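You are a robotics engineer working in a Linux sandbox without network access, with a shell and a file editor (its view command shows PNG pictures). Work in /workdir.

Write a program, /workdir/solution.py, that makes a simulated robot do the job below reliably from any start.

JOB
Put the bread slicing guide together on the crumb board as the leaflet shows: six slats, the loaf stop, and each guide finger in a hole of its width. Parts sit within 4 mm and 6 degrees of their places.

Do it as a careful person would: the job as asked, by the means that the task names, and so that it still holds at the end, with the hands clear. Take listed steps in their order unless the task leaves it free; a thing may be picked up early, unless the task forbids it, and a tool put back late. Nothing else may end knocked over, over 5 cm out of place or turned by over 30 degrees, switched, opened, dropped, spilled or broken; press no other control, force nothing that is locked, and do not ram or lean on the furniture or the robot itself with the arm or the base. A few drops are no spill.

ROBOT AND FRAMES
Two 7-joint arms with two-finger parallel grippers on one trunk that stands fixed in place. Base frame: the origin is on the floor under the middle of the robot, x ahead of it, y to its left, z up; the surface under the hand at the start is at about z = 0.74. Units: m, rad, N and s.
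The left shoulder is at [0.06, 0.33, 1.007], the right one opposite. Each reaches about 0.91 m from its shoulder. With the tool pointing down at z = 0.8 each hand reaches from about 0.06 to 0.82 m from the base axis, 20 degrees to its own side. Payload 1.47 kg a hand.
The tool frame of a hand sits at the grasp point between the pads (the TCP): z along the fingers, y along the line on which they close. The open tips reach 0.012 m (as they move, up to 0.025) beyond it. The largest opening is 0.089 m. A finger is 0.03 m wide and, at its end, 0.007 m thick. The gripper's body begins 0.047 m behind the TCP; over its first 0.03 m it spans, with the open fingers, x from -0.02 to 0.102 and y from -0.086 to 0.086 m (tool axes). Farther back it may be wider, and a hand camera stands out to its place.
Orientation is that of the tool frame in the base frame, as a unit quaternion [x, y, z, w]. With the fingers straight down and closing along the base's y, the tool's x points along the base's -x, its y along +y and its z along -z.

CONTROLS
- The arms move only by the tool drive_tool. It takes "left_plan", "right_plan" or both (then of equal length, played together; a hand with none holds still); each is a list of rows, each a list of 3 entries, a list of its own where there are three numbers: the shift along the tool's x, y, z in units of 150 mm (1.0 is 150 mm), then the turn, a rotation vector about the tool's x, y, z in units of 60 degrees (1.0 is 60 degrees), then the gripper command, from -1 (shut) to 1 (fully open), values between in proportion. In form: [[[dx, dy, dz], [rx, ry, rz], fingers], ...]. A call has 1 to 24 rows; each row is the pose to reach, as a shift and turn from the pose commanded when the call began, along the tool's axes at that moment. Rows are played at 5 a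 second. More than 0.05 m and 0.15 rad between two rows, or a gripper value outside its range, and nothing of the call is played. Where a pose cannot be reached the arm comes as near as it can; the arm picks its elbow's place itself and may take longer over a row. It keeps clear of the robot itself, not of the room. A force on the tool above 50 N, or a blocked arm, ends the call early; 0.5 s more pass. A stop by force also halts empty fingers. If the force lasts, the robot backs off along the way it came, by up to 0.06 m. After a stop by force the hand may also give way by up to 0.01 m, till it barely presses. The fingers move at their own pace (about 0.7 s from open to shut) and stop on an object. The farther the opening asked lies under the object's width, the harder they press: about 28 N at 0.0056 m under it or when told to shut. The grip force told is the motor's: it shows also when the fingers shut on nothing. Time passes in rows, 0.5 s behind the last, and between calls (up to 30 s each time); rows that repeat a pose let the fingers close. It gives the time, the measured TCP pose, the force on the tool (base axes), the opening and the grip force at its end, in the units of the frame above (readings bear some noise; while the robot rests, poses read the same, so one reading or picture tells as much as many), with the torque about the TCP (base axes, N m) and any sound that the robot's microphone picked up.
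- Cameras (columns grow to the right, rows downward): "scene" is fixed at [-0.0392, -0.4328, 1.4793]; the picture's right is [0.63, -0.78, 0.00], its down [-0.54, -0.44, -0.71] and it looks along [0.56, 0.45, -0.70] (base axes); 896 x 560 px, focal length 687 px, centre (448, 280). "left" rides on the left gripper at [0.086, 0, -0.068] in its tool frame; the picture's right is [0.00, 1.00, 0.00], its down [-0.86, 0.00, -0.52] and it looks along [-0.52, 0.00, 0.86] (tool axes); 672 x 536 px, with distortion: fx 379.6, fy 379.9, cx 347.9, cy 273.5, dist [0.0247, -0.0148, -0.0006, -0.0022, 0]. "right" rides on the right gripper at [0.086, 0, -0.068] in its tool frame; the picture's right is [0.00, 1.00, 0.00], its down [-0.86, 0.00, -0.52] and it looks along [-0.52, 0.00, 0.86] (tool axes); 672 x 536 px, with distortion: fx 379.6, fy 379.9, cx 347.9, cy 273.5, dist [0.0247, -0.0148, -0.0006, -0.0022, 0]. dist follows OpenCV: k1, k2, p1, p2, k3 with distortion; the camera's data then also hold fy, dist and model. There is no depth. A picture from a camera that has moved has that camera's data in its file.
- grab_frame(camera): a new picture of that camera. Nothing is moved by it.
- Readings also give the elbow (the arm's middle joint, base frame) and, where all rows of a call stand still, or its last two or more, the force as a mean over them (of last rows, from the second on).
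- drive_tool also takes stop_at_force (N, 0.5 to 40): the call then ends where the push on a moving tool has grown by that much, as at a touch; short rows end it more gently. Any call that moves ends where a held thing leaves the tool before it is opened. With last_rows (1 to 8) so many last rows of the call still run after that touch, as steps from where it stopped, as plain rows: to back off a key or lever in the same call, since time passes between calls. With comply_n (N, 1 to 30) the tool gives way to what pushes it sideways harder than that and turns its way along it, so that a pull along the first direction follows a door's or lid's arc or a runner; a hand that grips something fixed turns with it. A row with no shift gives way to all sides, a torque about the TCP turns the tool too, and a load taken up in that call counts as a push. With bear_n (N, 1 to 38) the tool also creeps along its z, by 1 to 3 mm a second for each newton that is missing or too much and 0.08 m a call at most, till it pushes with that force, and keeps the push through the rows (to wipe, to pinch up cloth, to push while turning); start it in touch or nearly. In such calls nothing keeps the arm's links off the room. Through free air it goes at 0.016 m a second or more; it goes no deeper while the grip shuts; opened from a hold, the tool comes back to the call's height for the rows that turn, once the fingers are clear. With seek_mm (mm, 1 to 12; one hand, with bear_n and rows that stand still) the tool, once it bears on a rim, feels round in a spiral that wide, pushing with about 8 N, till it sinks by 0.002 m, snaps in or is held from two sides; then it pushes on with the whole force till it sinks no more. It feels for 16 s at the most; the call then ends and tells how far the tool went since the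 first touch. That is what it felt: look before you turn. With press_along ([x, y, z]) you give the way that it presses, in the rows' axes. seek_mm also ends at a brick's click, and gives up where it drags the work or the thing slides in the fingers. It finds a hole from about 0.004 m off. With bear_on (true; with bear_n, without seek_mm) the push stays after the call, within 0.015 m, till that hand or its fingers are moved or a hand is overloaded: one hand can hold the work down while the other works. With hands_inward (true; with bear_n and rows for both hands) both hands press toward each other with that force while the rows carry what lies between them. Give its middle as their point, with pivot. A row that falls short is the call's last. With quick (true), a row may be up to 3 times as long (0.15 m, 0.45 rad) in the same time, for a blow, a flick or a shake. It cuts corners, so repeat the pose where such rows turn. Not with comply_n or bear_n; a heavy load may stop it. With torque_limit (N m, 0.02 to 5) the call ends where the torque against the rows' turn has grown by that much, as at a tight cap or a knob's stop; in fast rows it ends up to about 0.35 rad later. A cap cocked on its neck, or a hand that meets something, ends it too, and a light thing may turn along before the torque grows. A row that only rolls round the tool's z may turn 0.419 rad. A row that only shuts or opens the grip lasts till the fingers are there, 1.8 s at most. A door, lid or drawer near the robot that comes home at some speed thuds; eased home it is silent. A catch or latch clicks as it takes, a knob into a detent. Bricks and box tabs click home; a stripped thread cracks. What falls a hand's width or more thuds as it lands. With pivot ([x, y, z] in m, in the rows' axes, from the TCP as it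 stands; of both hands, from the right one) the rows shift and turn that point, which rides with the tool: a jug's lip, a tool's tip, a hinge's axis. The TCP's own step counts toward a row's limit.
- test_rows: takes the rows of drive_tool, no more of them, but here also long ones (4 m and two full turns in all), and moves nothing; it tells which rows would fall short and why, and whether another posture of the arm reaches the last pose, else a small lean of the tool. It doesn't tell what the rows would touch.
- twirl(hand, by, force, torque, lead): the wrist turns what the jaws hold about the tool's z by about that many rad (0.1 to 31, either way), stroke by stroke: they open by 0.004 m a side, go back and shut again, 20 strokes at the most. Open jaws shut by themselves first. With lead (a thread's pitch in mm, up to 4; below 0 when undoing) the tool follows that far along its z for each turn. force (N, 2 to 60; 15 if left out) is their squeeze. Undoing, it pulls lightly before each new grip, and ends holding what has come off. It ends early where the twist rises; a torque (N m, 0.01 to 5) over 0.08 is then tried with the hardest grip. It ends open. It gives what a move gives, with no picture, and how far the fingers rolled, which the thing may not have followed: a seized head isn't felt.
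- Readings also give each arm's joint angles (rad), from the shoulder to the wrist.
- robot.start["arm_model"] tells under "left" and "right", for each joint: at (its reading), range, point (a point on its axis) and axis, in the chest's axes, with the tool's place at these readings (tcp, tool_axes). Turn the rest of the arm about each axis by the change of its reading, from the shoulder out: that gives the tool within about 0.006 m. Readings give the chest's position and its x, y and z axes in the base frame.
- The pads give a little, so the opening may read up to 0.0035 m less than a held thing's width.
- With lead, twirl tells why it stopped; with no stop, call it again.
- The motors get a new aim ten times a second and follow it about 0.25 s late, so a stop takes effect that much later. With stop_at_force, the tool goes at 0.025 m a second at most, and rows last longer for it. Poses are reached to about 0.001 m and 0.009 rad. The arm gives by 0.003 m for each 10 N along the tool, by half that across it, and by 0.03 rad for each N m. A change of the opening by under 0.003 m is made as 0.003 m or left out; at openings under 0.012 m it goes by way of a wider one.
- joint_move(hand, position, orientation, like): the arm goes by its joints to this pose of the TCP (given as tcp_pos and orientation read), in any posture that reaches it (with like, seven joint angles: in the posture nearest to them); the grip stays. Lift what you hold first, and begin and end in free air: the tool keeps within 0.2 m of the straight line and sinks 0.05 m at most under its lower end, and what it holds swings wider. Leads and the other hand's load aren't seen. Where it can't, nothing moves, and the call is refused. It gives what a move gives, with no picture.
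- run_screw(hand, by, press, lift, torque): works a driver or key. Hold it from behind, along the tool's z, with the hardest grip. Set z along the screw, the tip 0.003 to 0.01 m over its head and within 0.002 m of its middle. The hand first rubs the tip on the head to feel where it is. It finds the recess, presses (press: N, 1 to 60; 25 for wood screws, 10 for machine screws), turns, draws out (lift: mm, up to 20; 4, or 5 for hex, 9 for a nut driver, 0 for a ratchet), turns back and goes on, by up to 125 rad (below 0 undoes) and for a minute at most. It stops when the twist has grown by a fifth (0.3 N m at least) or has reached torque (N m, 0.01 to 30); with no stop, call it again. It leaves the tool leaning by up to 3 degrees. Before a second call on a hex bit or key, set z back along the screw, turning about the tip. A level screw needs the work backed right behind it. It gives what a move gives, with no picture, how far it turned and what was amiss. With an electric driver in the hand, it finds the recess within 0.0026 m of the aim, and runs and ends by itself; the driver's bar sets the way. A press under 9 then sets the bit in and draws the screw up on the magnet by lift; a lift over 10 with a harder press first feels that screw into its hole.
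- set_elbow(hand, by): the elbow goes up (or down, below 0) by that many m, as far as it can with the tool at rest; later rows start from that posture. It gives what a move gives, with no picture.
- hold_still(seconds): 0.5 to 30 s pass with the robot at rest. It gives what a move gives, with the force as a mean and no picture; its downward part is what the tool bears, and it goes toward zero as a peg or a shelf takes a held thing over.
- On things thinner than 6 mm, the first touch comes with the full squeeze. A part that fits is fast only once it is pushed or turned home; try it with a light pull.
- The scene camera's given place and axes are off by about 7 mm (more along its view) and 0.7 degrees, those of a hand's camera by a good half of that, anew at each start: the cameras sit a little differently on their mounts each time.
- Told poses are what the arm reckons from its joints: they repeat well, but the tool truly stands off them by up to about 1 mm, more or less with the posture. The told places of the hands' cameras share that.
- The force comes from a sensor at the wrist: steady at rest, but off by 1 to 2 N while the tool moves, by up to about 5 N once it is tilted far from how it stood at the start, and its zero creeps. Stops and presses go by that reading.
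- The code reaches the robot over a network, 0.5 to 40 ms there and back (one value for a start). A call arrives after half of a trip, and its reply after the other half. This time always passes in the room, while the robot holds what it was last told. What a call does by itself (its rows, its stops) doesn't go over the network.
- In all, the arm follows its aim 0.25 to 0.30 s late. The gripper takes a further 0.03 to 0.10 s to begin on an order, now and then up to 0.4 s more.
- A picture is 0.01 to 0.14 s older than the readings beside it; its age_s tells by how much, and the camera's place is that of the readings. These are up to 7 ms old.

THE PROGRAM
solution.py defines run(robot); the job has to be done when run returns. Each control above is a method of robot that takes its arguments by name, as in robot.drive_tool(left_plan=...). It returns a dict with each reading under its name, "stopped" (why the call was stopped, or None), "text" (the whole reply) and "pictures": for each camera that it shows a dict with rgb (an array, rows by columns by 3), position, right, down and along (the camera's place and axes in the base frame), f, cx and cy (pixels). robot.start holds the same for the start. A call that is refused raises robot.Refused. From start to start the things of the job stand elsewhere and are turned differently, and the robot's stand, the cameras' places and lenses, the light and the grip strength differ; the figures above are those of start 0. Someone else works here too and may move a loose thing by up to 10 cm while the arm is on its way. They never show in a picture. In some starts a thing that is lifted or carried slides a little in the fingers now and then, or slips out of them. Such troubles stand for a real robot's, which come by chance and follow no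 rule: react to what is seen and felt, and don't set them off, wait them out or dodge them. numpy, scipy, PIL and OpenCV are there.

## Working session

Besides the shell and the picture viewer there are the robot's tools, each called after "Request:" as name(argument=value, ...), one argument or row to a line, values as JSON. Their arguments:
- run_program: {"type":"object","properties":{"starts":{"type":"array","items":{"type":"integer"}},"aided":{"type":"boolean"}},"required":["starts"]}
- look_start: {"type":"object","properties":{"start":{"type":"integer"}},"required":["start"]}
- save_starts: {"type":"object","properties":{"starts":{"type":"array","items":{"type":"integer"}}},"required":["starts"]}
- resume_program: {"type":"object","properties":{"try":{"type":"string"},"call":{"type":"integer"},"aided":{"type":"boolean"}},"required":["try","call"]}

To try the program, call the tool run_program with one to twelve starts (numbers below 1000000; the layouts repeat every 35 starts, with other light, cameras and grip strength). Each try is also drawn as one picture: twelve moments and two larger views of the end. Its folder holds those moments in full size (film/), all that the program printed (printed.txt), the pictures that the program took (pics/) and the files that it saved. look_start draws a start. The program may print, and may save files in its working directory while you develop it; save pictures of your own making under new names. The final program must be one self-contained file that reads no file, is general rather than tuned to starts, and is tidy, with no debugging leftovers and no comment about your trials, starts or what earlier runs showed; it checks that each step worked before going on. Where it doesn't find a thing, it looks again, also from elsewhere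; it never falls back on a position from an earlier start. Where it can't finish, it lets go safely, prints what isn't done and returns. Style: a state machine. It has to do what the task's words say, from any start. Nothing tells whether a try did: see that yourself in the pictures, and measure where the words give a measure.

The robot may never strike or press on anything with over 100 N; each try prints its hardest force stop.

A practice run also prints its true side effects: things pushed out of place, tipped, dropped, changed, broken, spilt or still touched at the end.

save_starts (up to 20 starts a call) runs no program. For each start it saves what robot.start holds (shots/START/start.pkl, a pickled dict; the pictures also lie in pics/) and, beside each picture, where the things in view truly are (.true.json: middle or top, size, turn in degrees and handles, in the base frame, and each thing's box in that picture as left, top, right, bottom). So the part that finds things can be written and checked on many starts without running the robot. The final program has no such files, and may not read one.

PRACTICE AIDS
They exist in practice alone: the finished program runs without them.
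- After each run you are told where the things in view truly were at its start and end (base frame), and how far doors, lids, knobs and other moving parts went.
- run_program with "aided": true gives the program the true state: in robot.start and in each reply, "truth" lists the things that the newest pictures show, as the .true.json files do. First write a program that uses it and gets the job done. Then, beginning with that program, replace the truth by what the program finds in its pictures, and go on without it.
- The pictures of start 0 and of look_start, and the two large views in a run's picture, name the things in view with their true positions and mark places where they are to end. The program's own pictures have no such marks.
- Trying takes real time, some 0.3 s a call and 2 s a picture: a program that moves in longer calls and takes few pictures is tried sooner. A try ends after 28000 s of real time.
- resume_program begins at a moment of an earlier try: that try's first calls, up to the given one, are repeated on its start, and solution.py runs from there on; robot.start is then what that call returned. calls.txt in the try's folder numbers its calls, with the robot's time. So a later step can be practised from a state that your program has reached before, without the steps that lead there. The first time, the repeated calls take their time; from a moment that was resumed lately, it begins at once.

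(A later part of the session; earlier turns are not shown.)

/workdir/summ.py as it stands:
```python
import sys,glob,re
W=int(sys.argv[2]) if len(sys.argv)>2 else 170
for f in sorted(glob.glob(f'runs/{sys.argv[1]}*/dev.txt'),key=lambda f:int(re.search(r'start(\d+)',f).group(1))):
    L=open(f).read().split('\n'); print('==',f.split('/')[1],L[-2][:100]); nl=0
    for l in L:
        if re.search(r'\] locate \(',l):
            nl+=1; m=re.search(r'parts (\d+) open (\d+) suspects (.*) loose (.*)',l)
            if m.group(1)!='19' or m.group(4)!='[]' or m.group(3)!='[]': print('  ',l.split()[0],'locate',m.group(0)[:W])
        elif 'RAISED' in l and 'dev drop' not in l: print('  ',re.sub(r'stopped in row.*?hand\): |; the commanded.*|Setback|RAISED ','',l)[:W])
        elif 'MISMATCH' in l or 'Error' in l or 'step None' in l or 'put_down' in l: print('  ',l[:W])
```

Request:
run_program(
  starts=[0,30,31,32,33,34,3,7,9,11,13,27],
  aided=true,
)

```text
start 0: the program ran to its end; ended at 1179 s after 875 calls; force stops 0; side effects: none; picture: runs/015_start0/film.png
truly, at the start (base frame, m): crumb board middle [0.409, -0.019, 0.756], turned -4.0 degrees; board slat middle [0.317, 0.205, 0.746], turned 33.0 degrees; board slat middle [0.422, -0.262, 0.746], turned 132.0 degrees; board slat middle [0.419, 0.29, 0.746], turned -4.0 degrees; board slat middle [0.734, -0.168, 0.746], turned 158.0 degrees; board slat middle [0.467, 0.173, 0.746], turned 78.0 degrees; board slat middle [0.301, -0.211, 0.746], turned -9.0 degrees; loaf stop middle [0.639, 0.064, 0.78], turned -11.0 degrees; narrow guide finger middle [0.589, -0.232, 0.798], turned -89.0 degrees; narrow guide finger middle [0.532, -0.173, 0.798], turned -89.0 degrees; medium guide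 finger middle [0.588, -0.172, 0.798], turned -89.0 degrees; medium guide finger middle [0.591, -0.292, 0.798], turned -89.0 degrees; wide guide finger middle [0.535, -0.293, 0.798], turned -89.0 degrees; wide guide finger middle [0.533, -0.233, 0.798], turned -89.0 degrees; narrow guide finger middle [0.484, 0.278, 0.798], turned -92.0 degrees; narrow guide finger middle [0.54, 0.277, 0.798], turned -92.0 degrees
truly, at the end (base frame, m): crumb board middle [0.409, -0.019, 0.756], turned -5.0 degrees; board slat middle [0.322, -0.012, 0.766], turned -4.0 degrees; board slat middle [0.399, -0.018, 0.766], turned -4.0 degrees; board slat middle [0.477, -0.024, 0.766], turned 175.0 degrees; board slat middle [0.515, -0.027, 0.766], turned 175.0 degrees; board slat middle [0.36, -0.015, 0.766], turned 176.0 degrees; board slat middle [0.438, -0.021, 0.766], turned -5.0 degrees; loaf stop middle [0.29, -0.01, 0.79], turned -4.0 degrees; narrow guide finger middle [0.315, 0.069, 0.802], turned -5.0 degrees; narrow guide finger middle [0.302, -0.09, 0.802], turned 175.0 degrees; medium guide finger middle [0.359, -0.095, 0.802], turned 176.0 degrees; medium guide finger middle [0.337, -0.093, 0.802], turned 175.0 degrees; wide guide finger middle [0.414, -0.1, 0.802], turned 175.0 degrees; wide guide finger middle [0.427, 0.06, 0.802], turned 176.0 degrees; narrow guide finger middle [0.33, 0.068, 0.802], turned -95.0 degrees; narrow guide finger middle [0.318, -0.091, 0.802], turned 175.0 degrees
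The slicing guide is put together.

start 30: the program ran to its end; ended at 1285 s after 938 calls; force stops 0; side effects: none; picture: runs/015_start30/film.png
truly, at the start (base frame, m): crumb board middle [0.542, 0.108, 0.756], turned -20.0 degrees; board slat middle [0.417, 0.341, 0.746], turned 13.0 degrees; board slat middle [0.446, -0.177, 0.746], turned -171.0 degrees; board slat middle [0.527, 0.334, 0.746], turned 172.0 degrees; board slat middle [0.509, -0.182, 0.746], turned 3.0 degrees; board slat middle [0.476, 0.5, 0.746], turned -99.0 degrees; board slat middle [0.61, -0.205, 0.746], turned -7.0 degrees; loaf stop middle [0.741, 0.16, 0.78], turned -12.0 degrees; narrow guide finger middle [0.744, -0.134, 0.798], turned -76.0 degrees; narrow guide finger middle [0.675, -0.09, 0.798], turned -76.0 degrees; medium guide finger middle [0.729, -0.076, 0.798], turned -76.0 degrees; medium guide finger middle [0.759, -0.192, 0.798], turned -76.0 degrees; wide guide finger middle [0.704, -0.206, 0.798], turned -76.0 degrees; wide guide finger middle [0.69, -0.148, 0.798], turned -76.0 degrees; narrow guide finger middle [0.654, 0.357, 0.798], turned -60.0 degrees; narrow guide finger middle [0.703, 0.385, 0.798], turned -60.0 degrees
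truly, at the end (base frame, m): crumb board middle [0.542, 0.108, 0.756], turned -20.0 degrees; board slat middle [0.606, 0.085, 0.766], turned 160.0 degrees; board slat middle [0.496, 0.126, 0.766], turned 159.0 degrees; board slat middle [0.643, 0.071, 0.766], turned 160.0 degrees; board slat middle [0.569, 0.098, 0.766], turned -20.0 degrees; board slat middle [0.46, 0.139, 0.766], turned 160.0 degrees; board slat middle [0.532, 0.112, 0.766], turned -20.0 degrees; loaf stop middle [0.431, 0.15, 0.79], turned -20.0 degrees; narrow guide finger middle [0.419, 0.068, 0.803], turned -110.0 degrees; narrow guide finger middle [0.434, 0.063, 0.802], turned -20.0 degrees; medium guide finger middle [0.473, 0.049, 0.802], turned 160.0 degrees; medium guide finger middle [0.452, 0.056, 0.802], turned 160.0 degrees; wide guide finger middle [0.525, 0.029, 0.802], turned 160.0 degrees; wide guide finger middle [0.497, 0.04, 0.802], turned 160.0 degrees; narrow guide finger middle [0.49, 0.213, 0.802], turned -110.0 degrees; narrow guide finger middle [0.475, 0.218, 0.802], turned -110.0 degrees
approach: the slat is not where it was
The slicing guide is put together.

start 31: the program ran to its end; ended at 1436 s after 1026 calls; force stops 0; side effects: none; picture: runs/015_start31/film.png
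truly, at the start (base frame, m): crumb board middle [0.459, -0.008, 0.756], turned -99.0 degrees; board slat middle [0.428, 0.305, 0.746], turned 5.0 degrees; board slat middle [0.379, -0.272, 0.746], turned 29.0 degrees; board slat middle [0.5, 0.417, 0.746], turned -100.0 degrees; board slat middle [0.578, -0.27, 0.746], turned -22.0 degrees; board slat middle [0.692, 0.233, 0.746], turned 7.0 degrees; board slat middle [0.485, -0.298, 0.746], turned 24.0 degrees; loaf stop middle [0.678, -0.019, 0.78], turned -3.0 degrees; narrow guide finger middle [0.719, -0.264, 0.798], turned -86.0 degrees; narrow guide finger middle [0.659, -0.209, 0.798], turned -86.0 degrees; medium guide finger middle [0.715, -0.205, 0.798], turned -86.0 degrees; medium guide finger middle [0.724, -0.324, 0.798], turned -86.0 degrees; wide guide finger middle [0.668, -0.328, 0.798], turned -86.0 degrees; wide guide finger middle [0.663, -0.269, 0.798], turned -86.0 degrees; narrow guide finger middle [0.547, 0.217, 0.798], turned -100.0 degrees; narrow guide finger middle [0.602, 0.207, 0.798], turned -100.0 degrees
truly, at the end (base frame, m): crumb board middle [0.459, -0.008, 0.756], turned -99.0 degrees; board slat middle [0.461, 0.002, 0.766], turned -99.0 degrees; board slat middle [0.443, -0.114, 0.766], turned -99.0 degrees; board slat middle [0.473, 0.079, 0.766], turned 81.0 degrees; board slat middle [0.449, -0.075, 0.766], turned 81.0 degrees; board slat middle [0.467, 0.04, 0.766], turned -99.0 degrees; board slat middle [0.455, -0.036, 0.766], turned -99.0 degrees; loaf stop middle [0.477, 0.11, 0.79], turned -98.0 degrees; narrow guide finger middle [0.554, 0.08, 0.802], turned 171.0 degrees; narrow guide finger middle [0.393, 0.088, 0.802], turned -99.0 degrees; medium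 guide finger middle [0.386, 0.047, 0.802], turned -99.0 degrees; medium guide finger middle [0.39, 0.069, 0.802], turned -99.0 degrees; wide guide finger middle [0.541, -0.002, 0.802], turned -99.0 degrees; wide guide finger middle [0.378, -0.008, 0.802], turned 81.0 degrees; narrow guide finger middle [0.551, 0.064, 0.802], turned 171.0 degrees; narrow guide finger middle [0.395, 0.104, 0.802], turned 171.0 degrees
carry: the left hand did not get there: stopped in row 11 (left hand): the held thing left the tool; the commanded pose is now the measured one
carry: the right hand did not get there: stopped in row 6 (right hand): the held thing left the tool; the commanded pose is now the measured one
The slicing guide is put together.

start 32: the program ran to its end; ended at 1182 s after 866 calls; force stops 0; side effects: none; picture: runs/015_start32/film.png
truly, at the start (base frame, m): crumb board middle [0.512, -0.057, 0.756], turned -91.0 degrees; board slat middle [0.315, 0.129, 0.746], turned -142.0 degrees; board slat middle [0.475, -0.309, 0.746], turned 171.0 degrees; board slat middle [0.411, 0.242, 0.746], turned -1.0 degrees; board slat middle [0.381, -0.28, 0.746], turned 28.0 degrees; board slat middle [0.461, 0.237, 0.746], turned -8.0 degrees; board slat middle [0.413, -0.491, 0.746], turned -88.0 degrees; loaf stop middle [0.665, -0.056, 0.78], turned 4.0 degrees; narrow guide finger middle [0.605, -0.327, 0.798], turned -101.0 degrees; narrow guide finger middle [0.562, -0.257, 0.798], turned -101.0 degrees; medium guide finger middle [0.616, -0.268, 0.798], turned -101.0 degrees; medium guide finger middle [0.593, -0.386, 0.798], turned -101.0 degrees; wide guide finger middle [0.538, -0.375, 0.798], turned -101.0 degrees; wide guide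 finger middle [0.55, -0.316, 0.798], turned -101.0 degrees; narrow guide finger middle [0.547, 0.169, 0.798], turned -82.0 degrees; narrow guide finger middle [0.602, 0.176, 0.798], turned -82.0 degrees
truly, at the end (base frame, m): crumb board middle [0.512, -0.057, 0.756], turned -91.0 degrees; board slat middle [0.51, -0.164, 0.766], turned -91.0 degrees; board slat middle [0.511, -0.086, 0.766], turned -92.0 degrees; board slat middle [0.514, -0.008, 0.766], turned -91.0 degrees; board slat middle [0.513, -0.047, 0.766], turned 89.0 degrees; board slat middle [0.51, -0.125, 0.766], turned 89.0 degrees; board slat middle [0.515, 0.031, 0.766], turned 89.0 degrees; loaf stop middle [0.515, 0.062, 0.79], turned 89.0 degrees; narrow guide finger middle [0.435, 0.045, 0.802], turned 179.0 degrees; narrow guide finger middle [0.434, 0.029, 0.802], turned 179.0 degrees; medium guide finger middle [0.433, -0.012, 0.802], turned -91.0 degrees; medium guide finger middle [0.434, 0.01, 0.802], turned 89.0 degrees; wide guide finger middle [0.593, -0.041, 0.802], turned 89.0 degrees; wide guide finger middle [0.432, -0.067, 0.802], turned 89.0 degrees; narrow guide finger middle [0.595, 0.042, 0.802], turned 179.0 degrees; narrow guide finger middle [0.594, 0.026, 0.802], turned 89.0 degrees
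The slicing guide is put together.

start 33: the program ran to its end; ended at 1369 s after 1016 calls; force stops 0; side effects: none; picture: runs/015_start33/film.png
truly, at the start (base frame, m): crumb board middle [0.583, 0.054, 0.756], turned 37.0 degrees; board slat middle [0.495, 0.342, 0.746], turned 7.0 degrees; board slat middle [0.489, -0.216, 0.746], turned 4.0 degrees; board slat middle [0.562, 0.336, 0.746], turned -178.0 degrees; board slat middle [0.545, -0.215, 0.746], turned 4.0 degrees; board slat middle [0.637, 0.31, 0.746], turned 1.0 degrees; board slat middle [0.788, -0.277, 0.746], turned -96.0 degrees; loaf stop middle [0.787, 0.162, 0.78], turned 11.0 degrees; narrow guide finger middle [0.657, -0.224, 0.798], turned -92.0 degrees; narrow guide finger middle [0.602, -0.162, 0.798], turned -92.0 degrees; medium guide finger middle [0.658, -0.164, 0.798], turned -92.0 degrees; medium guide finger middle [0.655, -0.284, 0.798], turned -92.0 degrees; wide guide finger middle [0.599, -0.282, 0.798], turned -92.0 degrees; wide guide finger middle [0.601, -0.222, 0.798], turned -92.0 degrees; narrow guide finger middle [0.725, 0.295, 0.798], turned -83.0 degrees; narrow guide finger middle [0.78, 0.302, 0.798], turned -83.0 degrees
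truly, at the end (base frame, m): crumb board middle [0.583, 0.054, 0.756], turned 37.0 degrees; board slat middle [0.669, 0.118, 0.766], turned 37.0 degrees; board slat middle [0.512, 0.002, 0.766], turned -143.0 degrees; board slat middle [0.606, 0.072, 0.766], turned -143.0 degrees; board slat middle [0.544, 0.025, 0.766], turned 37.0 degrees; board slat middle [0.637, 0.095, 0.766], turned 37.0 degrees; board slat middle [0.575, 0.048, 0.766], turned -143.0 degrees; loaf stop middle [0.488, -0.017, 0.79], turned 37.0 degrees; narrow guide finger middle [0.467, 0.067, 0.802], turned 37.0 degrees; narrow guide finger middle [0.562, -0.061, 0.802], turned -143.0 degrees; medium guide finger middle [0.482, 0.079, 0.802], turned 37.0 degrees; medium guide finger middle [0.595, -0.036, 0.802], turned 37.0 degrees; wide guide finger middle [0.616, -0.021, 0.802], turned 36.0 degrees; wide guide finger middle [0.545, 0.126, 0.802], turned 37.0 degrees; narrow guide finger middle [0.454, 0.059, 0.802], turned -53.0 degrees; narrow guide finger middle [0.55, -0.07, 0.802], turned -53.0 degrees
carry: the right hand did not get there: stopped in row 9 (right hand): the held thing left the tool; the commanded pose is now the measured one
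The slicing guide is put together.

start 34: the program ran to its end; ended at 1416 s after 1039 calls; force stops 0; side effects: none; picture: runs/015_start34/film.png
truly, at the start (base frame, m): crumb board middle [0.574, -0.055, 0.756], turned 83.0 degrees; board slat middle [0.408, 0.226, 0.746], turned 3.0 degrees; board slat middle [0.464, -0.325, 0.746], turned 35.0 degrees; board slat middle [0.414, 0.014, 0.746], turned -2.0 degrees; board slat middle [0.552, -0.332, 0.746], turned -7.0 degrees; board slat middle [0.54, 0.238, 0.746], turned -28.0 degrees; board slat middle [0.66, -0.45, 0.746], turned 81.0 degrees; loaf stop middle [0.747, -0.056, 0.78], turned -37.0 degrees; narrow guide finger middle [0.708, -0.313, 0.798], turned -84.0 degrees; narrow guide finger middle [0.646, -0.259, 0.798], turned -84.0 degrees; medium guide finger middle [0.702, -0.254, 0.798], turned -84.0 degrees; medium guide finger middle [0.714, -0.373, 0.798], turned -84.0 degrees; wide guide finger middle [0.659, -0.379, 0.798], turned -84.0 degrees; wide guide finger middle [0.653, -0.319, 0.798], turned -84.0 degrees; narrow guide finger middle [0.648, 0.173, 0.798], turned -116.0 degrees; narrow guide finger middle [0.699, 0.149, 0.798], turned -116.0 degrees
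truly, at the end (base frame, m): crumb board middle [0.574, -0.055, 0.756], turned 83.0 degrees; board slat middle [0.578, -0.027, 0.766], turned -97.0 degrees; board slat middle [0.573, -0.065, 0.766], turned 83.0 degrees; board slat middle [0.583, 0.012, 0.766], turned -98.0 degrees; board slat middle [0.589, 0.051, 0.766], turned -97.0 degrees; board slat middle [0.568, -0.104, 0.766], turned 83.0 degrees; board slat middle [0.563, -0.142, 0.766], turned -97.0 degrees; loaf stop middle [0.559, -0.174, 0.79], turned 82.0 degrees; narrow guide finger middle [0.643, -0.15, 0.802], turned 173.0 degrees; narrow guide finger middle [0.64, -0.166, 0.802], turned -97.0 degrees; medium guide finger middle [0.648, -0.109, 0.802], turned 83.0 degrees; medium guide finger middle [0.645, -0.131, 0.802], turned -98.0 degrees; wide guide finger middle [0.656, -0.053, 0.802], turned -97.0 degrees; wide guide finger middle [0.651, -0.083, 0.802], turned -97.0 degrees; narrow guide finger middle [0.482, -0.145, 0.802], turned -97.0 degrees; narrow guide finger middle [0.484, -0.129, 0.802], turned -7.0 degrees
carry: the left hand did not get there: stopped in row 4 (left hand): the held thing left the tool; the commanded pose is now the measured one
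carry: the left hand did not get there: stopped in row 3 (left hand): the held thing left the tool; the commanded pose is now the measured one
The slicing guide is put together.

start 3: the program ran to its end; ended at 1396 s after 1020 calls; force stops 0; side effects: none; picture: runs/015_start3/film.png
truly, at the start (base frame, m): crumb board middle [0.588, -0.014, 0.756], turned -90.0 degrees; board slat middle [0.401, -0.021, 0.746], turned 160.0 degrees; board slat middle [0.402, -0.201, 0.746], turned 171.0 degrees; board slat middle [0.478, 0.288, 0.746], turned -90.0 degrees; board slat middle [0.488, -0.25, 0.746], turned -12.0 degrees; board slat middle [0.525, 0.422, 0.746], turned 14.0 degrees; board slat middle [0.547, -0.253, 0.746], turned 0.0 degrees; loaf stop middle [0.719, 0.055, 0.78], turned 2.0 degrees; narrow guide finger middle [0.712, -0.304, 0.798], turned -83.0 degrees; narrow guide finger middle [0.65, -0.251, 0.798], turned -83.0 degrees; medium guide finger middle [0.705, -0.245, 0.798], turned -83.0 degrees; medium guide finger middle [0.72, -0.364, 0.798], turned -83.0 degrees; wide guide finger middle [0.664, -0.371, 0.798], turned -83.0 degrees; wide guide finger middle [0.657, -0.311, 0.798], turned -83.0 degrees; narrow guide finger middle [0.675, 0.255, 0.798], turned -86.0 degrees; narrow guide finger middle [0.731, 0.258, 0.798], turned -86.0 degrees
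truly, at the end (base frame, m): crumb board middle [0.588, -0.014, 0.756], turned -90.0 degrees; board slat middle [0.588, -0.004, 0.766], turned 91.0 degrees; board slat middle [0.589, -0.121, 0.766], turned 90.0 degrees; board slat middle [0.587, 0.074, 0.766], turned -89.0 degrees; board slat middle [0.588, -0.043, 0.766], turned -90.0 degrees; board slat middle [0.588, 0.035, 0.766], turned 91.0 degrees; board slat middle [0.589, -0.082, 0.766], turned -89.0 degrees; loaf stop middle [0.587, 0.105, 0.79], turned 90.0 degrees; narrow guide finger middle [0.507, 0.086, 0.802], turned -180.0 degrees; narrow guide finger middle [0.507, 0.071, 0.802], turned -89.0 degrees; medium guide finger middle [0.507, 0.051, 0.802], turned 91.0 degrees; medium guide finger middle [0.508, 0.029, 0.802], turned 90.0 degrees; wide guide finger middle [0.508, 0.003, 0.802], turned -90.0 degrees; wide guide finger middle [0.668, -0.026, 0.802], turned -90.0 degrees; narrow guide finger middle [0.667, 0.071, 0.802], turned -180.0 degrees; narrow guide finger middle [0.667, 0.087, 0.802], turned -180.0 degrees
carry: the left hand did not get there: stopped in row 8 (left hand): the held thing left the tool; the commanded pose is now the measured one
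carry: the left hand did not get there: stopped in row 7 (left hand): the held thing left the tool; the commanded pose is now the measured one
The slicing guide is put together.

start 7: the program ran to its end; ended at 1340 s after 975 calls; force stops 0; side effects: none; picture: runs/015_start7/film.png
truly, at the start (base frame, m): crumb board middle [0.53, 0.093, 0.756], turned 149.0 degrees; board slat middle [0.507, 0.51, 0.746], turned 112.0 degrees; board slat middle [0.427, -0.191, 0.746], turned 147.0 degrees; board slat middle [0.466, 0.354, 0.746], turned -25.0 degrees; board slat middle [0.531, -0.184, 0.746], turned -160.0 degrees; board slat middle [0.565, 0.365, 0.746], turned -22.0 degrees; board slat middle [0.794, -0.215, 0.746], turned 146.0 degrees; loaf stop middle [0.734, 0.002, 0.78], turned 9.0 degrees; narrow guide finger middle [0.672, -0.209, 0.798], turned -88.0 degrees; narrow guide finger middle [0.614, -0.151, 0.798], turned -88.0 degrees; medium guide finger middle [0.67, -0.149, 0.798], turned -88.0 degrees; medium guide finger middle [0.675, -0.269, 0.798], turned -88.0 degrees; wide guide finger middle [0.619, -0.271, 0.798], turned -88.0 degrees; wide guide finger middle [0.616, -0.211, 0.798], turned -88.0 degrees; narrow guide finger middle [0.713, 0.303, 0.798], turned -83.0 degrees; narrow guide finger middle [0.768, 0.309, 0.798], turned -83.0 degrees
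truly, at the end (base frame, m): crumb board middle [0.53, 0.093, 0.756], turned 149.0 degrees; board slat middle [0.472, 0.128, 0.766], turned 149.0 degrees; board slat middle [0.506, 0.108, 0.766], turned 149.0 degrees; board slat middle [0.539, 0.088, 0.766], turned -31.0 degrees; board slat middle [0.572, 0.067, 0.766], turned 149.0 degrees; board slat middle [0.606, 0.048, 0.766], turned 149.0 degrees; board slat middle [0.439, 0.149, 0.766], turned 149.0 degrees; loaf stop middle [0.632, 0.031, 0.79], turned -31.0 degrees; narrow guide finger middle [0.575, -0.028, 0.802], turned 59.0 degrees; narrow guide finger middle [0.562, -0.02, 0.802], turned 149.0 degrees; medium guide finger middle [0.545, -0.01, 0.802], turned 149.0 degrees; medium guide finger middle [0.527, 0.002, 0.802], turned 149.0 degrees; wide guide finger middle [0.504, 0.015, 0.802], turned 149.0 degrees; wide guide finger middle [0.478, 0.031, 0.802], turned -31.0 degrees; narrow guide finger middle [0.644, 0.118, 0.802], turned -121.0 degrees; narrow guide finger middle [0.658, 0.109, 0.802], turned -121.0 degrees
carry: the left hand did not get there: stopped in row 4 (left hand): the held thing left the tool; the commanded pose is now the measured one
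carry: the left hand did not get there: stopped in row 3 (left hand): the held thing left the tool; the commanded pose is now the measured one
The slicing guide is put together.

start 9: the program ran to its end; ended at 1317 s after 946 calls; force stops 0; side effects: none; picture: runs/015_start9/film.png
truly, at the start (base frame, m): crumb board middle [0.56, 0.066, 0.756], turned -88.0 degrees; board slat middle [0.433, 0.334, 0.746], turned -55.0 degrees; board slat middle [0.384, -0.092, 0.746], turned -46.0 degrees; board slat middle [0.393, 0.08, 0.746], turned -15.0 degrees; board slat middle [0.494, -0.248, 0.746], turned -25.0 degrees; board slat middle [0.591, 0.513, 0.746], turned -139.0 degrees; board slat middle [0.789, -0.272, 0.746], turned -20.0 degrees; loaf stop middle [0.685, 0.053, 0.78], turned 3.0 degrees; narrow guide finger middle [0.653, -0.272, 0.798], turned -94.0 degrees; narrow guide finger middle [0.602, -0.208, 0.798], turned -94.0 degrees; medium guide finger middle [0.658, -0.213, 0.798], turned -94.0 degrees; medium guide finger middle [0.648, -0.332, 0.798], turned -94.0 degrees; wide guide finger middle [0.592, -0.328, 0.798], turned -94.0 degrees; wide guide finger middle [0.597, -0.268, 0.798], turned -94.0 degrees; narrow guide finger middle [0.551, 0.264, 0.798], turned -89.0 degrees; narrow guide finger middle [0.607, 0.265, 0.798], turned -89.0 degrees
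truly, at the end (base frame, m): crumb board middle [0.56, 0.066, 0.756], turned -88.0 degrees; board slat middle [0.558, 0.115, 0.766], turned -88.0 degrees; board slat middle [0.56, 0.076, 0.766], turned 92.0 degrees; board slat middle [0.562, 0.037, 0.766], turned 92.0 degrees; board slat middle [0.563, -0.002, 0.766], turned -88.0 degrees; board slat middle [0.556, 0.154, 0.766], turned -88.0 degrees; board slat middle [0.564, -0.041, 0.766], turned -88.0 degrees; loaf stop middle [0.555, 0.185, 0.79], turned 92.0 degrees; narrow guide finger middle [0.476, 0.163, 0.802], turned -88.0 degrees; narrow guide finger middle [0.477, 0.147, 0.802], turned -178.0 degrees; medium guide finger middle [0.479, 0.106, 0.802], turned 92.0 degrees; medium guide finger middle [0.478, 0.128, 0.802], turned -88.0 degrees; wide guide finger middle [0.481, 0.05, 0.802], turned 92.0 degrees; wide guide finger middle [0.479, 0.08, 0.802], turned 93.0 degrees; narrow guide finger middle [0.636, 0.17, 0.802], turned 93.0 degrees; narrow guide finger middle [0.636, 0.154, 0.802], turned -178.0 degrees
approach: the slat is not where it was
The slicing guide is put together.

start 11: the program ran to its end; ended at 2252 s after 1472 calls; force stops 0; side effects: none; picture: runs/015_start11/film.png
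truly, at the start (base frame, m): crumb board middle [0.645, -0.054, 0.756], turned -91.0 degrees; board slat middle [0.486, 0.266, 0.746], turned -23.0 degrees; board slat middle [0.441, -0.25, 0.746], turned 179.0 degrees; board slat middle [0.477, 0.036, 0.746], turned 179.0 degrees; board slat middle [0.536, -0.303, 0.746], turned 170.0 degrees; board slat middle [0.789, 0.177, 0.746], turned -14.0 degrees; board slat middle [0.64, -0.372, 0.746], turned 178.0 degrees; loaf stop middle [0.787, -0.034, 0.78], turned 16.0 degrees; narrow guide finger middle [0.782, -0.359, 0.798], turned -103.0 degrees; narrow guide finger middle [0.741, -0.288, 0.798], turned -103.0 degrees; medium guide finger middle [0.796, -0.301, 0.798], turned -103.0 degrees; medium guide finger middle [0.768, -0.418, 0.798], turned -103.0 degrees; wide guide finger middle [0.714, -0.405, 0.798], turned -103.0 degrees; wide guide finger middle [0.727, -0.346, 0.798], turned -103.0 degrees; narrow guide finger middle [0.648, 0.157, 0.798], turned -64.0 degrees; narrow guide finger middle [0.698, 0.182, 0.798], turned -64.0 degrees
truly, at the end (base frame, m): crumb board middle [0.645, -0.054, 0.756], turned -91.0 degrees; board slat middle [0.646, 0.034, 0.766], turned -91.0 degrees; board slat middle [0.645, -0.044, 0.766], turned 89.0 degrees; board slat middle [0.646, -0.005, 0.766], turned -91.0 degrees; board slat middle [0.645, -0.122, 0.766], turned 89.0 degrees; board slat middle [0.644, -0.161, 0.766], turned -90.0 degrees; board slat middle [0.645, -0.083, 0.766], turned -91.0 degrees; loaf stop middle [0.646, 0.065, 0.79], turned 89.0 degrees; narrow guide finger middle [0.782, -0.359, 0.798], turned -103.0 degrees; narrow guide finger middle [0.741, -0.288, 0.798], turned -103.0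 degrees; medium guide finger middle [0.565, -0.009, 0.803], turned 89.0 degrees; wide guide finger middle [0.724, -0.066, 0.802], turned 89.0 degrees; wide guide finger middle [0.725, -0.037, 0.802], turned -91.0 degrees; narrow guide finger middle [0.726, 0.031, 0.802], turned 180.0 degrees; narrow guide finger middle [0.726, 0.047, 0.802], turned 89.0 degrees; medium guide finger middle [0.726, 0.012, 0.802], turned 89.0 degrees
carry: the left hand did not get there: stopped in row 5 (left hand): the held thing left the tool; the commanded pose is now the measured one
carry: the right hand did not get there: stopped in row 7 (right hand): the held thing left the tool; the commanded pose is now the measured one
choose: no way was found to bring the next part to its seat
choose: no way was found to bring the next part to its seat
choose: no way was found to bring the next part to its seat
choose: no way was found to bring the next part to its seat
choose: no way was found to bring the next part to its seat
choose: no way was found to bring the next part to its seat
choose: no way was found to bring the next part to its seat
choose: no way was found to bring the next part to its seat
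choose: no way was found to bring the next part to its seat
choose: no way was found to bring the next part to its seat
choose: no way was found to bring the next part to its seat
choose: no way was found to bring the next part to its seat
Not done: narrow guide finger (step 5), narrow guide finger (step 5), medium guide finger (step 5)

start 13: the program ran to its end; ended at 1185 s after 875 calls; force stops 0; side effects: none; picture: runs/015_start13/film.png
truly, at the start (base frame, m): crumb board middle [0.592, 0.059, 0.756], turned -100.0 degrees; board slat middle [0.418, 0.181, 0.746], turned -178.0 degrees; board slat middle [0.495, -0.169, 0.746], turned -112.0 degrees; board slat middle [0.5, 0.321, 0.746], turned -11.0 degrees; board slat middle [0.488, -0.273, 0.746], turned 101.0 degrees; board slat middle [0.577, 0.319, 0.746], turned -176.0 degrees; board slat middle [0.626, -0.364, 0.746], turned -99.0 degrees; loaf stop middle [0.739, 0.053, 0.78], turned 3.0 degrees; narrow guide finger middle [0.697, -0.218, 0.798], turned -91.0 degrees; narrow guide finger middle [0.643, -0.157, 0.798], turned -91.0 degrees; medium guide finger middle [0.699, -0.158, 0.798], turned -91.0 degrees; medium guide finger middle [0.696, -0.278, 0.798], turned -91.0 degrees; wide guide finger middle [0.64, -0.277, 0.798], turned -91.0 degrees; wide guide finger middle [0.641, -0.217, 0.798], turned -91.0 degrees; narrow guide finger middle [0.658, 0.26, 0.798], turned -84.0 degrees; narrow guide finger middle [0.714, 0.265, 0.798], turned -84.0 degrees
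truly, at the end (base frame, m): crumb board middle [0.592, 0.059, 0.756], turned -100.0 degrees; board slat middle [0.601, 0.107, 0.766], turned -100.0 degrees; board slat middle [0.609, 0.146, 0.766], turned -101.0 degrees; board slat middle [0.573, -0.046, 0.766], turned 80.0 degrees; board slat middle [0.588, 0.031, 0.766], turned 80.0 degrees; board slat middle [0.58, -0.008, 0.766], turned -100.0 degrees; board slat middle [0.595, 0.069, 0.766], turned -100.0 degrees; loaf stop middle [0.614, 0.176, 0.79], turned 80.0 degrees; narrow guide finger middle [0.529, 0.157, 0.802], turned -100.0 degrees; narrow guide finger middle [0.532, 0.173, 0.802], turned 170.0 degrees; medium guide finger middle [0.526, 0.139, 0.802], turned 80.0 degrees; medium guide finger middle [0.522, 0.117, 0.802], turned 80.0 degrees; wide guide finger middle [0.517, 0.091, 0.802], turned 80.0 degrees; wide guide finger middle [0.512, 0.062, 0.802], turned 80.0 degrees; narrow guide finger middle [0.69, 0.144, 0.802], turned -100.0 degrees; narrow guide finger middle [0.686, 0.129, 0.802], turned -10.0 degrees
The slicing guide is put together.

start 27: the program ran to its end; ended at 1466 s after 1093 calls; force stops 0; side effects: none; picture: runs/015_start27/film.png
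truly, at the start (base frame, m): crumb board middle [0.595, 0.053, 0.756], turned -122.0 degrees; board slat middle [0.472, 0.42, 0.746], turned 171.0 degrees; board slat middle [0.499, -0.343, 0.746], turned -172.0 degrees; board slat middle [0.544, 0.353, 0.746], turned 2.0 degrees; board slat middle [0.555, -0.198, 0.746], turned 3.0 degrees; board slat middle [0.596, 0.318, 0.746], turned -1.0 degrees; board slat middle [0.636, -0.268, 0.746], turned 10.0 degrees; loaf stop middle [0.778, -0.024, 0.78], turned -2.0 degrees; narrow guide finger middle [0.786, -0.223, 0.798], turned -89.0 degrees; narrow guide finger middle [0.729, -0.164, 0.798], turned -89.0 degrees; medium guide finger middle [0.785, -0.163, 0.798], turned -89.0 degrees; medium guide finger middle [0.788, -0.283, 0.798], turned -89.0 degrees; wide guide finger middle [0.732, -0.284, 0.798], turned -89.0 degrees; wide guide finger middle [0.73, -0.224, 0.798], turned -89.0 degrees; narrow guide finger middle [0.655, 0.276, 0.798], turned -94.0 degrees; narrow guide finger middle [0.711, 0.272, 0.798], turned -94.0 degrees
truly, at the end (base frame, m): crumb board middle [0.595, 0.053, 0.756], turned -122.0 degrees; board slat middle [0.642, 0.127, 0.766], turned 58.0 degrees; board slat middle [0.6, 0.061, 0.766], turned 58.0 degrees; board slat middle [0.559, -0.005, 0.766], turned -122.0 degrees; board slat middle [0.539, -0.038, 0.766], turned -122.0 degrees; board slat middle [0.621, 0.094, 0.766], turned 58.0 degrees; board slat middle [0.579, 0.028, 0.766], turned -122.0 degrees; loaf stop middle [0.658, 0.154, 0.79], turned 58.0 degrees; narrow guide finger middle [0.58, 0.181, 0.802], turned -32.0 degrees; narrow guide finger middle [0.572, 0.167, 0.802], turned -32.0 degrees; medium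 guide finger middle [0.562, 0.151, 0.802], turned 58.0 degrees; medium guide finger middle [0.55, 0.132, 0.802], turned 58.0 degrees; wide guide finger middle [0.657, 0.0, 0.802], turned -122.0 degrees; wide guide finger middle [0.521, 0.085, 0.802], turned -122.0 degrees; narrow guide finger middle [0.716, 0.096, 0.802], turned -122.0 degrees; narrow guide finger middle [0.708, 0.082, 0.802], turned -32.0 degrees
The slicing guide is put together.
```

```bash
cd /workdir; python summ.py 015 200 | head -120
```

```text
== 015_start0 [875 1179s] report (0.0) open 0
== 015_start3 [1020 1396s] report (0.0) open 0
   [132 187s] carry ('the left hand did not get there: the held thing left the tool
   [188 locate parts 19 open 17 suspects [] loose ['slat [0.47, 0.01, 0.769] up[-0.0, 0.34, -0.94]']
   [316 443s] carry ('the left hand did not get there: the held thing left the tool
== 015_start7 [975 1340s] report (0.0) open 0
   [71 107s] carry ('the left hand did not get there: the held thing left the tool
   [144 208s] carry ('the left hand did not get there: the held thing left the tool
== 015_start9 [946 1317s] report (0.0) open 0
   [61 97s] approach ('the slat is not where it was')
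== 015_start11 [1472 2252s] report (0.0) open 3
   [228 324s] carry ('the left hand did not get there: the held thing left the tool
   [547 767s] carry ('the right hand did not get there: the held thing left the tool
   [602 locate parts 19 open 10 suspects [] loose ['medium guide finger [0.757, -0.058, 0.746] up[0.0, 1.0, -0.0]']
   [793 locate parts 19 open 6 suspects [] loose ['medium guide finger [0.757, -0.058, 0.746] up[0.0, 1.0, 0.0]']
   [854 1201s] choose (0.6) right medium guide finger [0.768, -0.418, 0.798] up[-0.0, -0.0, 1.0] -> step None [520.0, -40.0, 2] lean 10 cost 0.42 open 38 grasp [ 0.    4.34 53.72] skew 0
   [917 1284s] choose ('no way was found to bring the next part to its seat')
   [972 locate parts 19 open 3 suspects [] loose ['medium guide finger [0.757, -0.058, 0.746] up[-0.0, 1.0, 0.0]']
   [972 1370s] choose ('no way was found to bring the next part to its seat')
   [1022 locate parts 19 open 3 suspects [] loose ['medium guide finger [0.757, -0.058, 0.746] up[-0.0, 1.0, 0.0]']
   [1022 1460s] choose ('no way was found to bring the next part to its seat')
   [1072 locate parts 19 open 3 suspects [] loose ['medium guide finger [0.757, -0.058, 0.746] up[0.0, 1.0, 0.0]']
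   [1072 1549s] choose ('no way was found to bring the next part to its seat')
   [1122 locate parts 19 open 3 suspects [] loose ['medium guide finger [0.757, -0.058, 0.746] up[0.0, 1.0, -0.0]']
   [1122 1637s] choose ('no way was found to bring the next part to its seat')
   [1172 locate parts 19 open 3 suspects [] loose ['medium guide finger [0.757, -0.058, 0.746] up[0.0, 1.0, -0.0]']
   [1172 1724s] choose ('no way was found to bring the next part to its seat')
   [1222 locate parts 19 open 3 suspects [] loose ['medium guide finger [0.757, -0.058, 0.746] up[-0.0, 1.0, -0.0]']
   [1222 1808s] choose ('no way was found to bring the next part to its seat')
   [1272 locate parts 19 open 3 suspects [] loose ['medium guide finger [0.757, -0.058, 0.746] up[0.0, 1.0, -0.0]']
   [1272 1898s] choose ('no way was found to bring the next part to its seat')
   [1322 locate parts 19 open 3 suspects [] loose ['medium guide finger [0.757, -0.058, 0.746] up[-0.0, 1.0, -0.0]']
   [1322 1990s] choose ('no way was found to bring the next part to its seat')
   [1372 locate parts 19 open 3 suspects [] loose ['medium guide finger [0.757, -0.058, 0.746] up[0.0, 1.0, 0.0]']
   [1372 2075s] choose ('no way was found to bring the next part to its seat')
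   [1422 locate parts 19 open 3 suspects [] loose ['medium guide finger [0.757, -0.058, 0.746] up[0.0, 1.0, -0.0]']
   [1422 2162s] choose ('no way was found to bring the next part to its seat')
   [1472 locate parts 19 open 3 suspects [] loose ['medium guide finger [0.757, -0.058, 0.746] up[0.0, 1.0, -0.0]']
   [1472 2252s] choose ('no way was found to bring the next part to its seat')
== 015_start13 [875 1185s] report (0.0) open 0
== 015_start27 [1093 1466s] report (0.0) open 0
   [842 1121s] choose (0.5) right medium guide finger [0.788, -0.284, 0.799] up[-0.0, 0.0, 1.0] -> step None [520.0, -160.0, 2] lean 10 cost 0.47 open 38 grasp [ 0.    4.34 53.72] skew 0
   [911 1213s] choose (1.2) right medium guide finger [0.785, -0.164, 0.797] up[0.0, -0.0, 1.0] -> step None [520.0, -160.0, 2] lean 10 cost 0.53 open 38 grasp [ 0.    4.34 53.72] skew 0
== 015_start30 [938 1285s] report (0.0) open 0
   [119 180s] approach ('the slat is not where it was')
   [753 1045s] choose (0.5) right medium guide finger [0.758, -0.192, 0.798] up[0.0, -0.0, 1.0] -> step None [480.0, -40.0, 2] lean 10 cost 0.42 open 38 grasp [ 0.    4.34 53.72] skew 0
== 015_start31 [1026 1436s] report (0.0) open 0
   [423 601s] carry ('the left hand did not get there: the held thing left the tool
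   [479 locate parts 19 open 11 suspects [] loose ['wide guide finger [0.618, -0.132, 0.752] up[-1.0, 0.0, -0.0]']
   [683 locate parts 19 open 6 suspects [] loose ['wide guide finger [0.619, -0.132, 0.752] up[-1.0, -0.0, 0.0]']
   [700 987s] carry ('the right hand did not get there: the held thing left the tool
   [755 locate parts 19 open 6 suspects [] loose ['wide guide finger [0.581, -0.104, 0.745] up[-0.0, 1.0, 0.0]', 'wide guide finger [0.618, -0.132, 0.752] up[1.0, 0.0, -0.0]']
   [907 1274s] choose (0.7) right wide guide finger [0.581, -0.104, 0.745] up[-0.0, 1.0, 0.0] -> step None [440.0, 200.0, 2] lean 50 cost 1.97 open 68 grasp [ -0.   -25.04  53.97] skew 0
== 015_start32 [866 1182s] report (0.0) open 0
== 015_start33 [1016 1369s] report (0.0) open 0
   [175 245s] carry ('the right hand did not get there: the held thing left the tool
   [232 locate parts 19 open 16 suspects [] loose ['slat [0.49, -0.165, 0.752] up[-0.03, -0.08, -1.0]']
   [775 1062s] choose (0.6) left medium guide finger [0.765, 0.421, 0.799] up[0.0, 0.0, 1.0] -> step None [520.0, 200.0, 2] lean 10 cost 0.44 open 38 grasp [ 0.    4.34 53.72] skew 0
   [899 1215s] choose (0.5) left wide guide finger [0.773, 0.362, 0.796] up[-0.0, 0.0, 1.0] -> step None [520.0, 200.0, 2] lean 10 cost 0.40 open 46 grasp [ 0.    4.32 53.58] skew 0
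== 015_start34 [1039 1416s] report (0.0) open 0
   [185 267s] carry ('the left hand did not get there: the held thing left the tool
   [297 425s] carry ('the left hand did not get there: the held thing left the tool
```

```bash
cd /workdir && grep -n -v "measure\|shows\|T held\|feel:" runs/015_start11/dev.txt | tail -120 | cut -c1-330
```

```text
360:[672 943s] align (0.1) 
362:[673 946s] insert (0.0) 
364:[677 949s] release (0.1) 
365:[677 949s] choose (1.6) left narrow guide finger [0.648, 0.158, 0.798] up[0.0, 0.0, 1.0] -> step 4 [-85.0, 80.0, 2] lean 20 cost 0.96 open 32 grasp [-16.52   0.    55.05] skew 0
374:[683 959s] approach (0.1) 
375:[692 970s] grip (0.0) width 11.9 joints off [ 0.57  0.07 -0.63  0.02  0.   -0.05 -0.27]
386:[697 977s] carry (0.2) 
390:[703 985s] align (0.1) 
392:[704 988s] insert (0.0) 
394:[708 991s] release (0.1) 
395:[708 991s] choose (0.9) left narrow guide finger [0.698, 0.182, 0.798] up[-0.0, 0.0, 1.0] -> step 4 [-101.0, 80.0, 2] lean 10 cost 1.16 open 32 grasp [-16.33   0.    60.64] skew 0
404:[715 1003s] approach (0.2) 
405:[724 1014s] grip (0.0) width 11.9 joints off [ 0.34  0.14 -0.86 -0.02  0.58  0.07 -0.26]
412:[728 1022s] carry (0.1) 
416:[734 1031s] align (0.1) 
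418:[735 1034s] insert (0.0) 
420:[739 1037s] release (0.1) 
421:[739 1037s] choose (0.0) 
422:[743 1044s] withdraw (0.0) 
423:[771 1072s] survey (0.4) 
424:[793 1110s] look_closely (0.4) 
425:[793 1110s] locate (7.6) board [644.86 -53.64 755.89  -0.    -0.01 -90.54] parts 19 open 6 suspects [] loose ['medium guide finger [0.757, -0.058, 0.746] up[0.0, 1.0, 0.0]']
426:[793 1110s] choose (0.3) left wide guide finger [0.672, 0.236, 0.798] up[-0.0, -0.0, 1.0] -> step 5 [-18.0, -80.0, 2] lean 0 cost 0.14 open 32 grasp [ 0.   -0.   51.42] skew 0
435:[799 1125s] approach (0.2) 
436:[808 1136s] grip (0.0) width 11.9 joints off [-0.01  0.    0.02  0.   -0.01 -0.    0.01]
442:[811 1140s] carry (0.1) 
445:[817 1149s] align (0.1) 
447:[818 1152s] insert (0.0) 
449:[822 1155s] release (0.1) 
450:[822 1155s] choose (0.1) left wide guide finger [0.595, 0.265, 0.798] up[-0.0, -0.0, 1.0] -> step 5 [12.0, -80.0, 2] lean 0 cost 0.25 open 32 grasp [ 6.   -0.   51.42] skew 0
459:[828 1162s] approach (0.1) 
460:[837 1173s] grip (0.0) width 11.9 joints off [-0.05  0.    0.06  0.   -0.02 -0.    0.01]
466:[840 1180s] carry (0.1) 
469:[846 1188s] align (0.1) 
471:[847 1191s] insert (0.0) 
473:[851 1194s] release (0.1) 
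474:[854 1201s] choose (0.6) right medium guide finger [0.768, -0.418, 0.798] up[-0.0, -0.0, 1.0] -> step None [520.0, -40.0, 2] lean 10 cost 0.42 open 38 grasp [ 0.    4.34 53.72] skew 0
483:[860 1207s] approach (0.1) 
484:[869 1218s] grip (0.0) width 18.0 joints off [ 0.    0.   -0.01 -0.   -0.02  0.   -0.  ]
489:[873 1227s] carry (0.1) 
491:[879 1234s] align (0.1) 
493:[880 1235s] insert (0.0) 
495:[884 1239s] release (0.1) 
496:[887 1243s] choose (0.2) left medium guide finger [0.52, -0.04, 0.792] up[0.0, 0.0, 1.0] -> step 5 [-44.0, -80.0, 2] lean 0 cost 0.39 open 32 grasp [-8.   -0.   51.42] skew 0
503:[896 1254s] approach (0.2) 
504:[902 1262s] grip (0.0) width 11.9 joints off [-0.02  0.    0.02 -0.   -0.01  0.    0.  ]
511:[906 1270s] carry (0.2) 
515:[912 1278s] align (0.1) 
517:[913 1281s] insert (0.0) 
519:[917 1284s] release (0.1) 
520:[917 1284s] choose RAISED Setback('no way was found to bring the next part to its seat')
521:[917 1284s] recover (0.0) 
522:[922 1306s] withdraw (0.0) 
523:[950 1332s] survey (0.5) 
524:[972 1370s] look_closely (0.5) 
525:[972 1370s] locate (8.1) board [644.87 -53.61 755.88   0.03  -0.06 -90.51] parts 19 open 3 suspects [] loose ['medium guide finger [0.757, -0.058, 0.746] up[-0.0, 1.0, 0.0]']
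526:[972 1370s] choose RAISED Setback('no way was found to bring the next part to its seat')
527:[972 1370s] recover (0.0) 
528:[972 1370s] withdraw (0.0) 
529:[1000 1423s] survey (0.5) 
530:[1022 1460s] look_closely (0.5) 
531:[1022 1460s] locate (7.3) board [644.86 -53.48 755.77   0.02  -0.09 -90.52] parts 19 open 3 suspects [] loose ['medium guide finger [0.757, -0.058, 0.746] up[-0.0, 1.0, 0.0]']
532:[1022 1460s] choose RAISED Setback('no way was found to bring the next part to its seat')
533:[1022 1460s] recover (0.0) 
534:[1022 1460s] withdraw (0.0) 
535:[1050 1511s] survey (0.5) 
536:[1072 1549s] look_closely (0.4) 
537:[1072 1549s] locate (7.6) board [644.82 -53.57 755.72  -0.01  -0.03 -90.54] parts 19 open 3 suspects [] loose ['medium guide finger [0.757, -0.058, 0.746] up[0.0, 1.0, 0.0]']
538:[1072 1549s] choose RAISED Setback('no way was found to bring the next part to its seat')
539:[1072 1549s] recover (0.0) 
540:[1072 1549s] withdraw (0.0) 
541:[1100 1599s] survey (0.5) 
542:[1122 1637s] look_closely (0.5) 
543:[1122 1637s] locate (7.6) board [644.86 -53.57 755.88   0.07  -0.07 -90.52] parts 19 open 3 suspects [] loose ['medium guide finger [0.757, -0.058, 0.746] up[0.0, 1.0, -0.0]']
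544:[1122 1637s] choose RAISED Setback('no way was found to bring the next part to its seat')
545:[1122 1637s] recover (0.0) 
546:[1122 1637s] withdraw (0.0) 
547:[1150 1686s] survey (0.6) 
548:[1172 1724s] look_closely (0.5) 
549:[1172 1724s] locate (7.2) board [644.94 -53.6  755.86  -0.01  -0.03 -90.52] parts 19 open 3 suspects [] loose ['medium guide finger [0.757, -0.058, 0.746] up[0.0, 1.0, -0.0]']
550:[1172 1724s] choose RAISED Setback('no way was found to bring the next part to its seat')
551:[1172 1724s] recover (0.0) 
552:[1172 1724s] withdraw (0.0) 
553:[1200 1770s] survey (0.6) 
554:[1222 1808s] look_closely (0.5) 
555:[1222 1808s] locate (7.5) board [644.9  -53.64 755.87   0.01  -0.03 -90.53] parts 19 open 3 suspects [] loose ['medium guide finger [0.757, -0.058, 0.746] up[-0.0, 1.0, -0.0]']
556:[1222 1808s] choose RAISED Setback('no way was found to bring the next part to its seat')
557:[1222 1808s] recover (0.0) 
558:[1222 1808s] withdraw (0.0) 
559:[1250 1860s] survey (0.6) 
560:[1272 1898s] look_closely (0.6) 
561:[1272 1898s] locate (7.4) board [644.91 -53.59 755.92   0.04  -0.08 -90.52] parts 19 open 3 suspects [] loose ['medium guide finger [0.757, -0.058, 0.746] up[0.0, 1.0, -0.0]']
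562:[1272 1898s] choose RAISED Setback('no way was found to bring the next part to its seat')
563:[1272 1898s] recover (0.0) 
564:[1272 1898s] withdraw (0.0) 
565:[1300 1950s] survey (0.6) 
566:[1322 1990s] look_closely (0.5) 
567:[1322 1990s] locate (7.5) board [644.98 -53.57 755.82  -0.     0.01 -90.54] parts 19 open 3 suspects [] loose ['medium guide finger [0.757, -0.058, 0.746] up[-0.0, 1.0, -0.0]']
568:[1322 1990s] choose RAISED Setback('no way was found to bring the next part to its seat')
569:[1322 1990s] recover (0.0) 
570:[1322 1990s] withdraw (0.0) 
571:[1350 2038s] survey (0.6) 
572:[1372 2075s] look_closely (0.5) 
573:[1372 2075s] locate (7.1) board [644.81 -53.57 755.8    0.04  -0.05 -90.52] parts 19 open 3 suspects [] loose ['medium guide finger [0.757, -0.058, 0.746] up[0.0, 1.0, 0.0]']
574:[1372 2075s] choose RAISED Setback('no way was found to bring the next part to its seat')
575:[1372 2075s] recover (0.0) 
576:[1372 2075s] withdraw (0.0) 
577:[1400 2123s] survey (0.6) 
578:[1422 2162s] look_closely (0.6) 
579:[1422 2162s] locate (7.7) board [644.76 -53.55 755.77   0.05  -0.08 -90.51] parts 19 open 3 suspects [] loose ['medium guide finger [0.757, -0.058, 0.746] up[0.0, 1.0, -0.0]']
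580:[1422 2162s] choose RAISED Setback('no way was found to bring the next part to its seat')
581:[1422 2162s] recover (0.0) 
582:[1422 2162s] withdraw (0.0) 
583:[1450 2212s] survey (0.6) 
584:[1472 2252s] look_closely (0.6) 
585:[1472 2252s] locate (7.7) board [644.85 -53.67 755.87   0.01  -0.01 -90.55] parts 19 open 3 suspects [] loose ['medium guide finger [0.757, -0.058, 0.746] up[0.0, 1.0, -0.0]']
586:[1472 2252s] choose RAISED Setback('no way was found to bring the next part to its seat')
587:[1472 2252s] recover (0.0) 
588:[1472 2252s] withdraw (0.0) 
589:[1472 2252s] report (0.0) open 3
```

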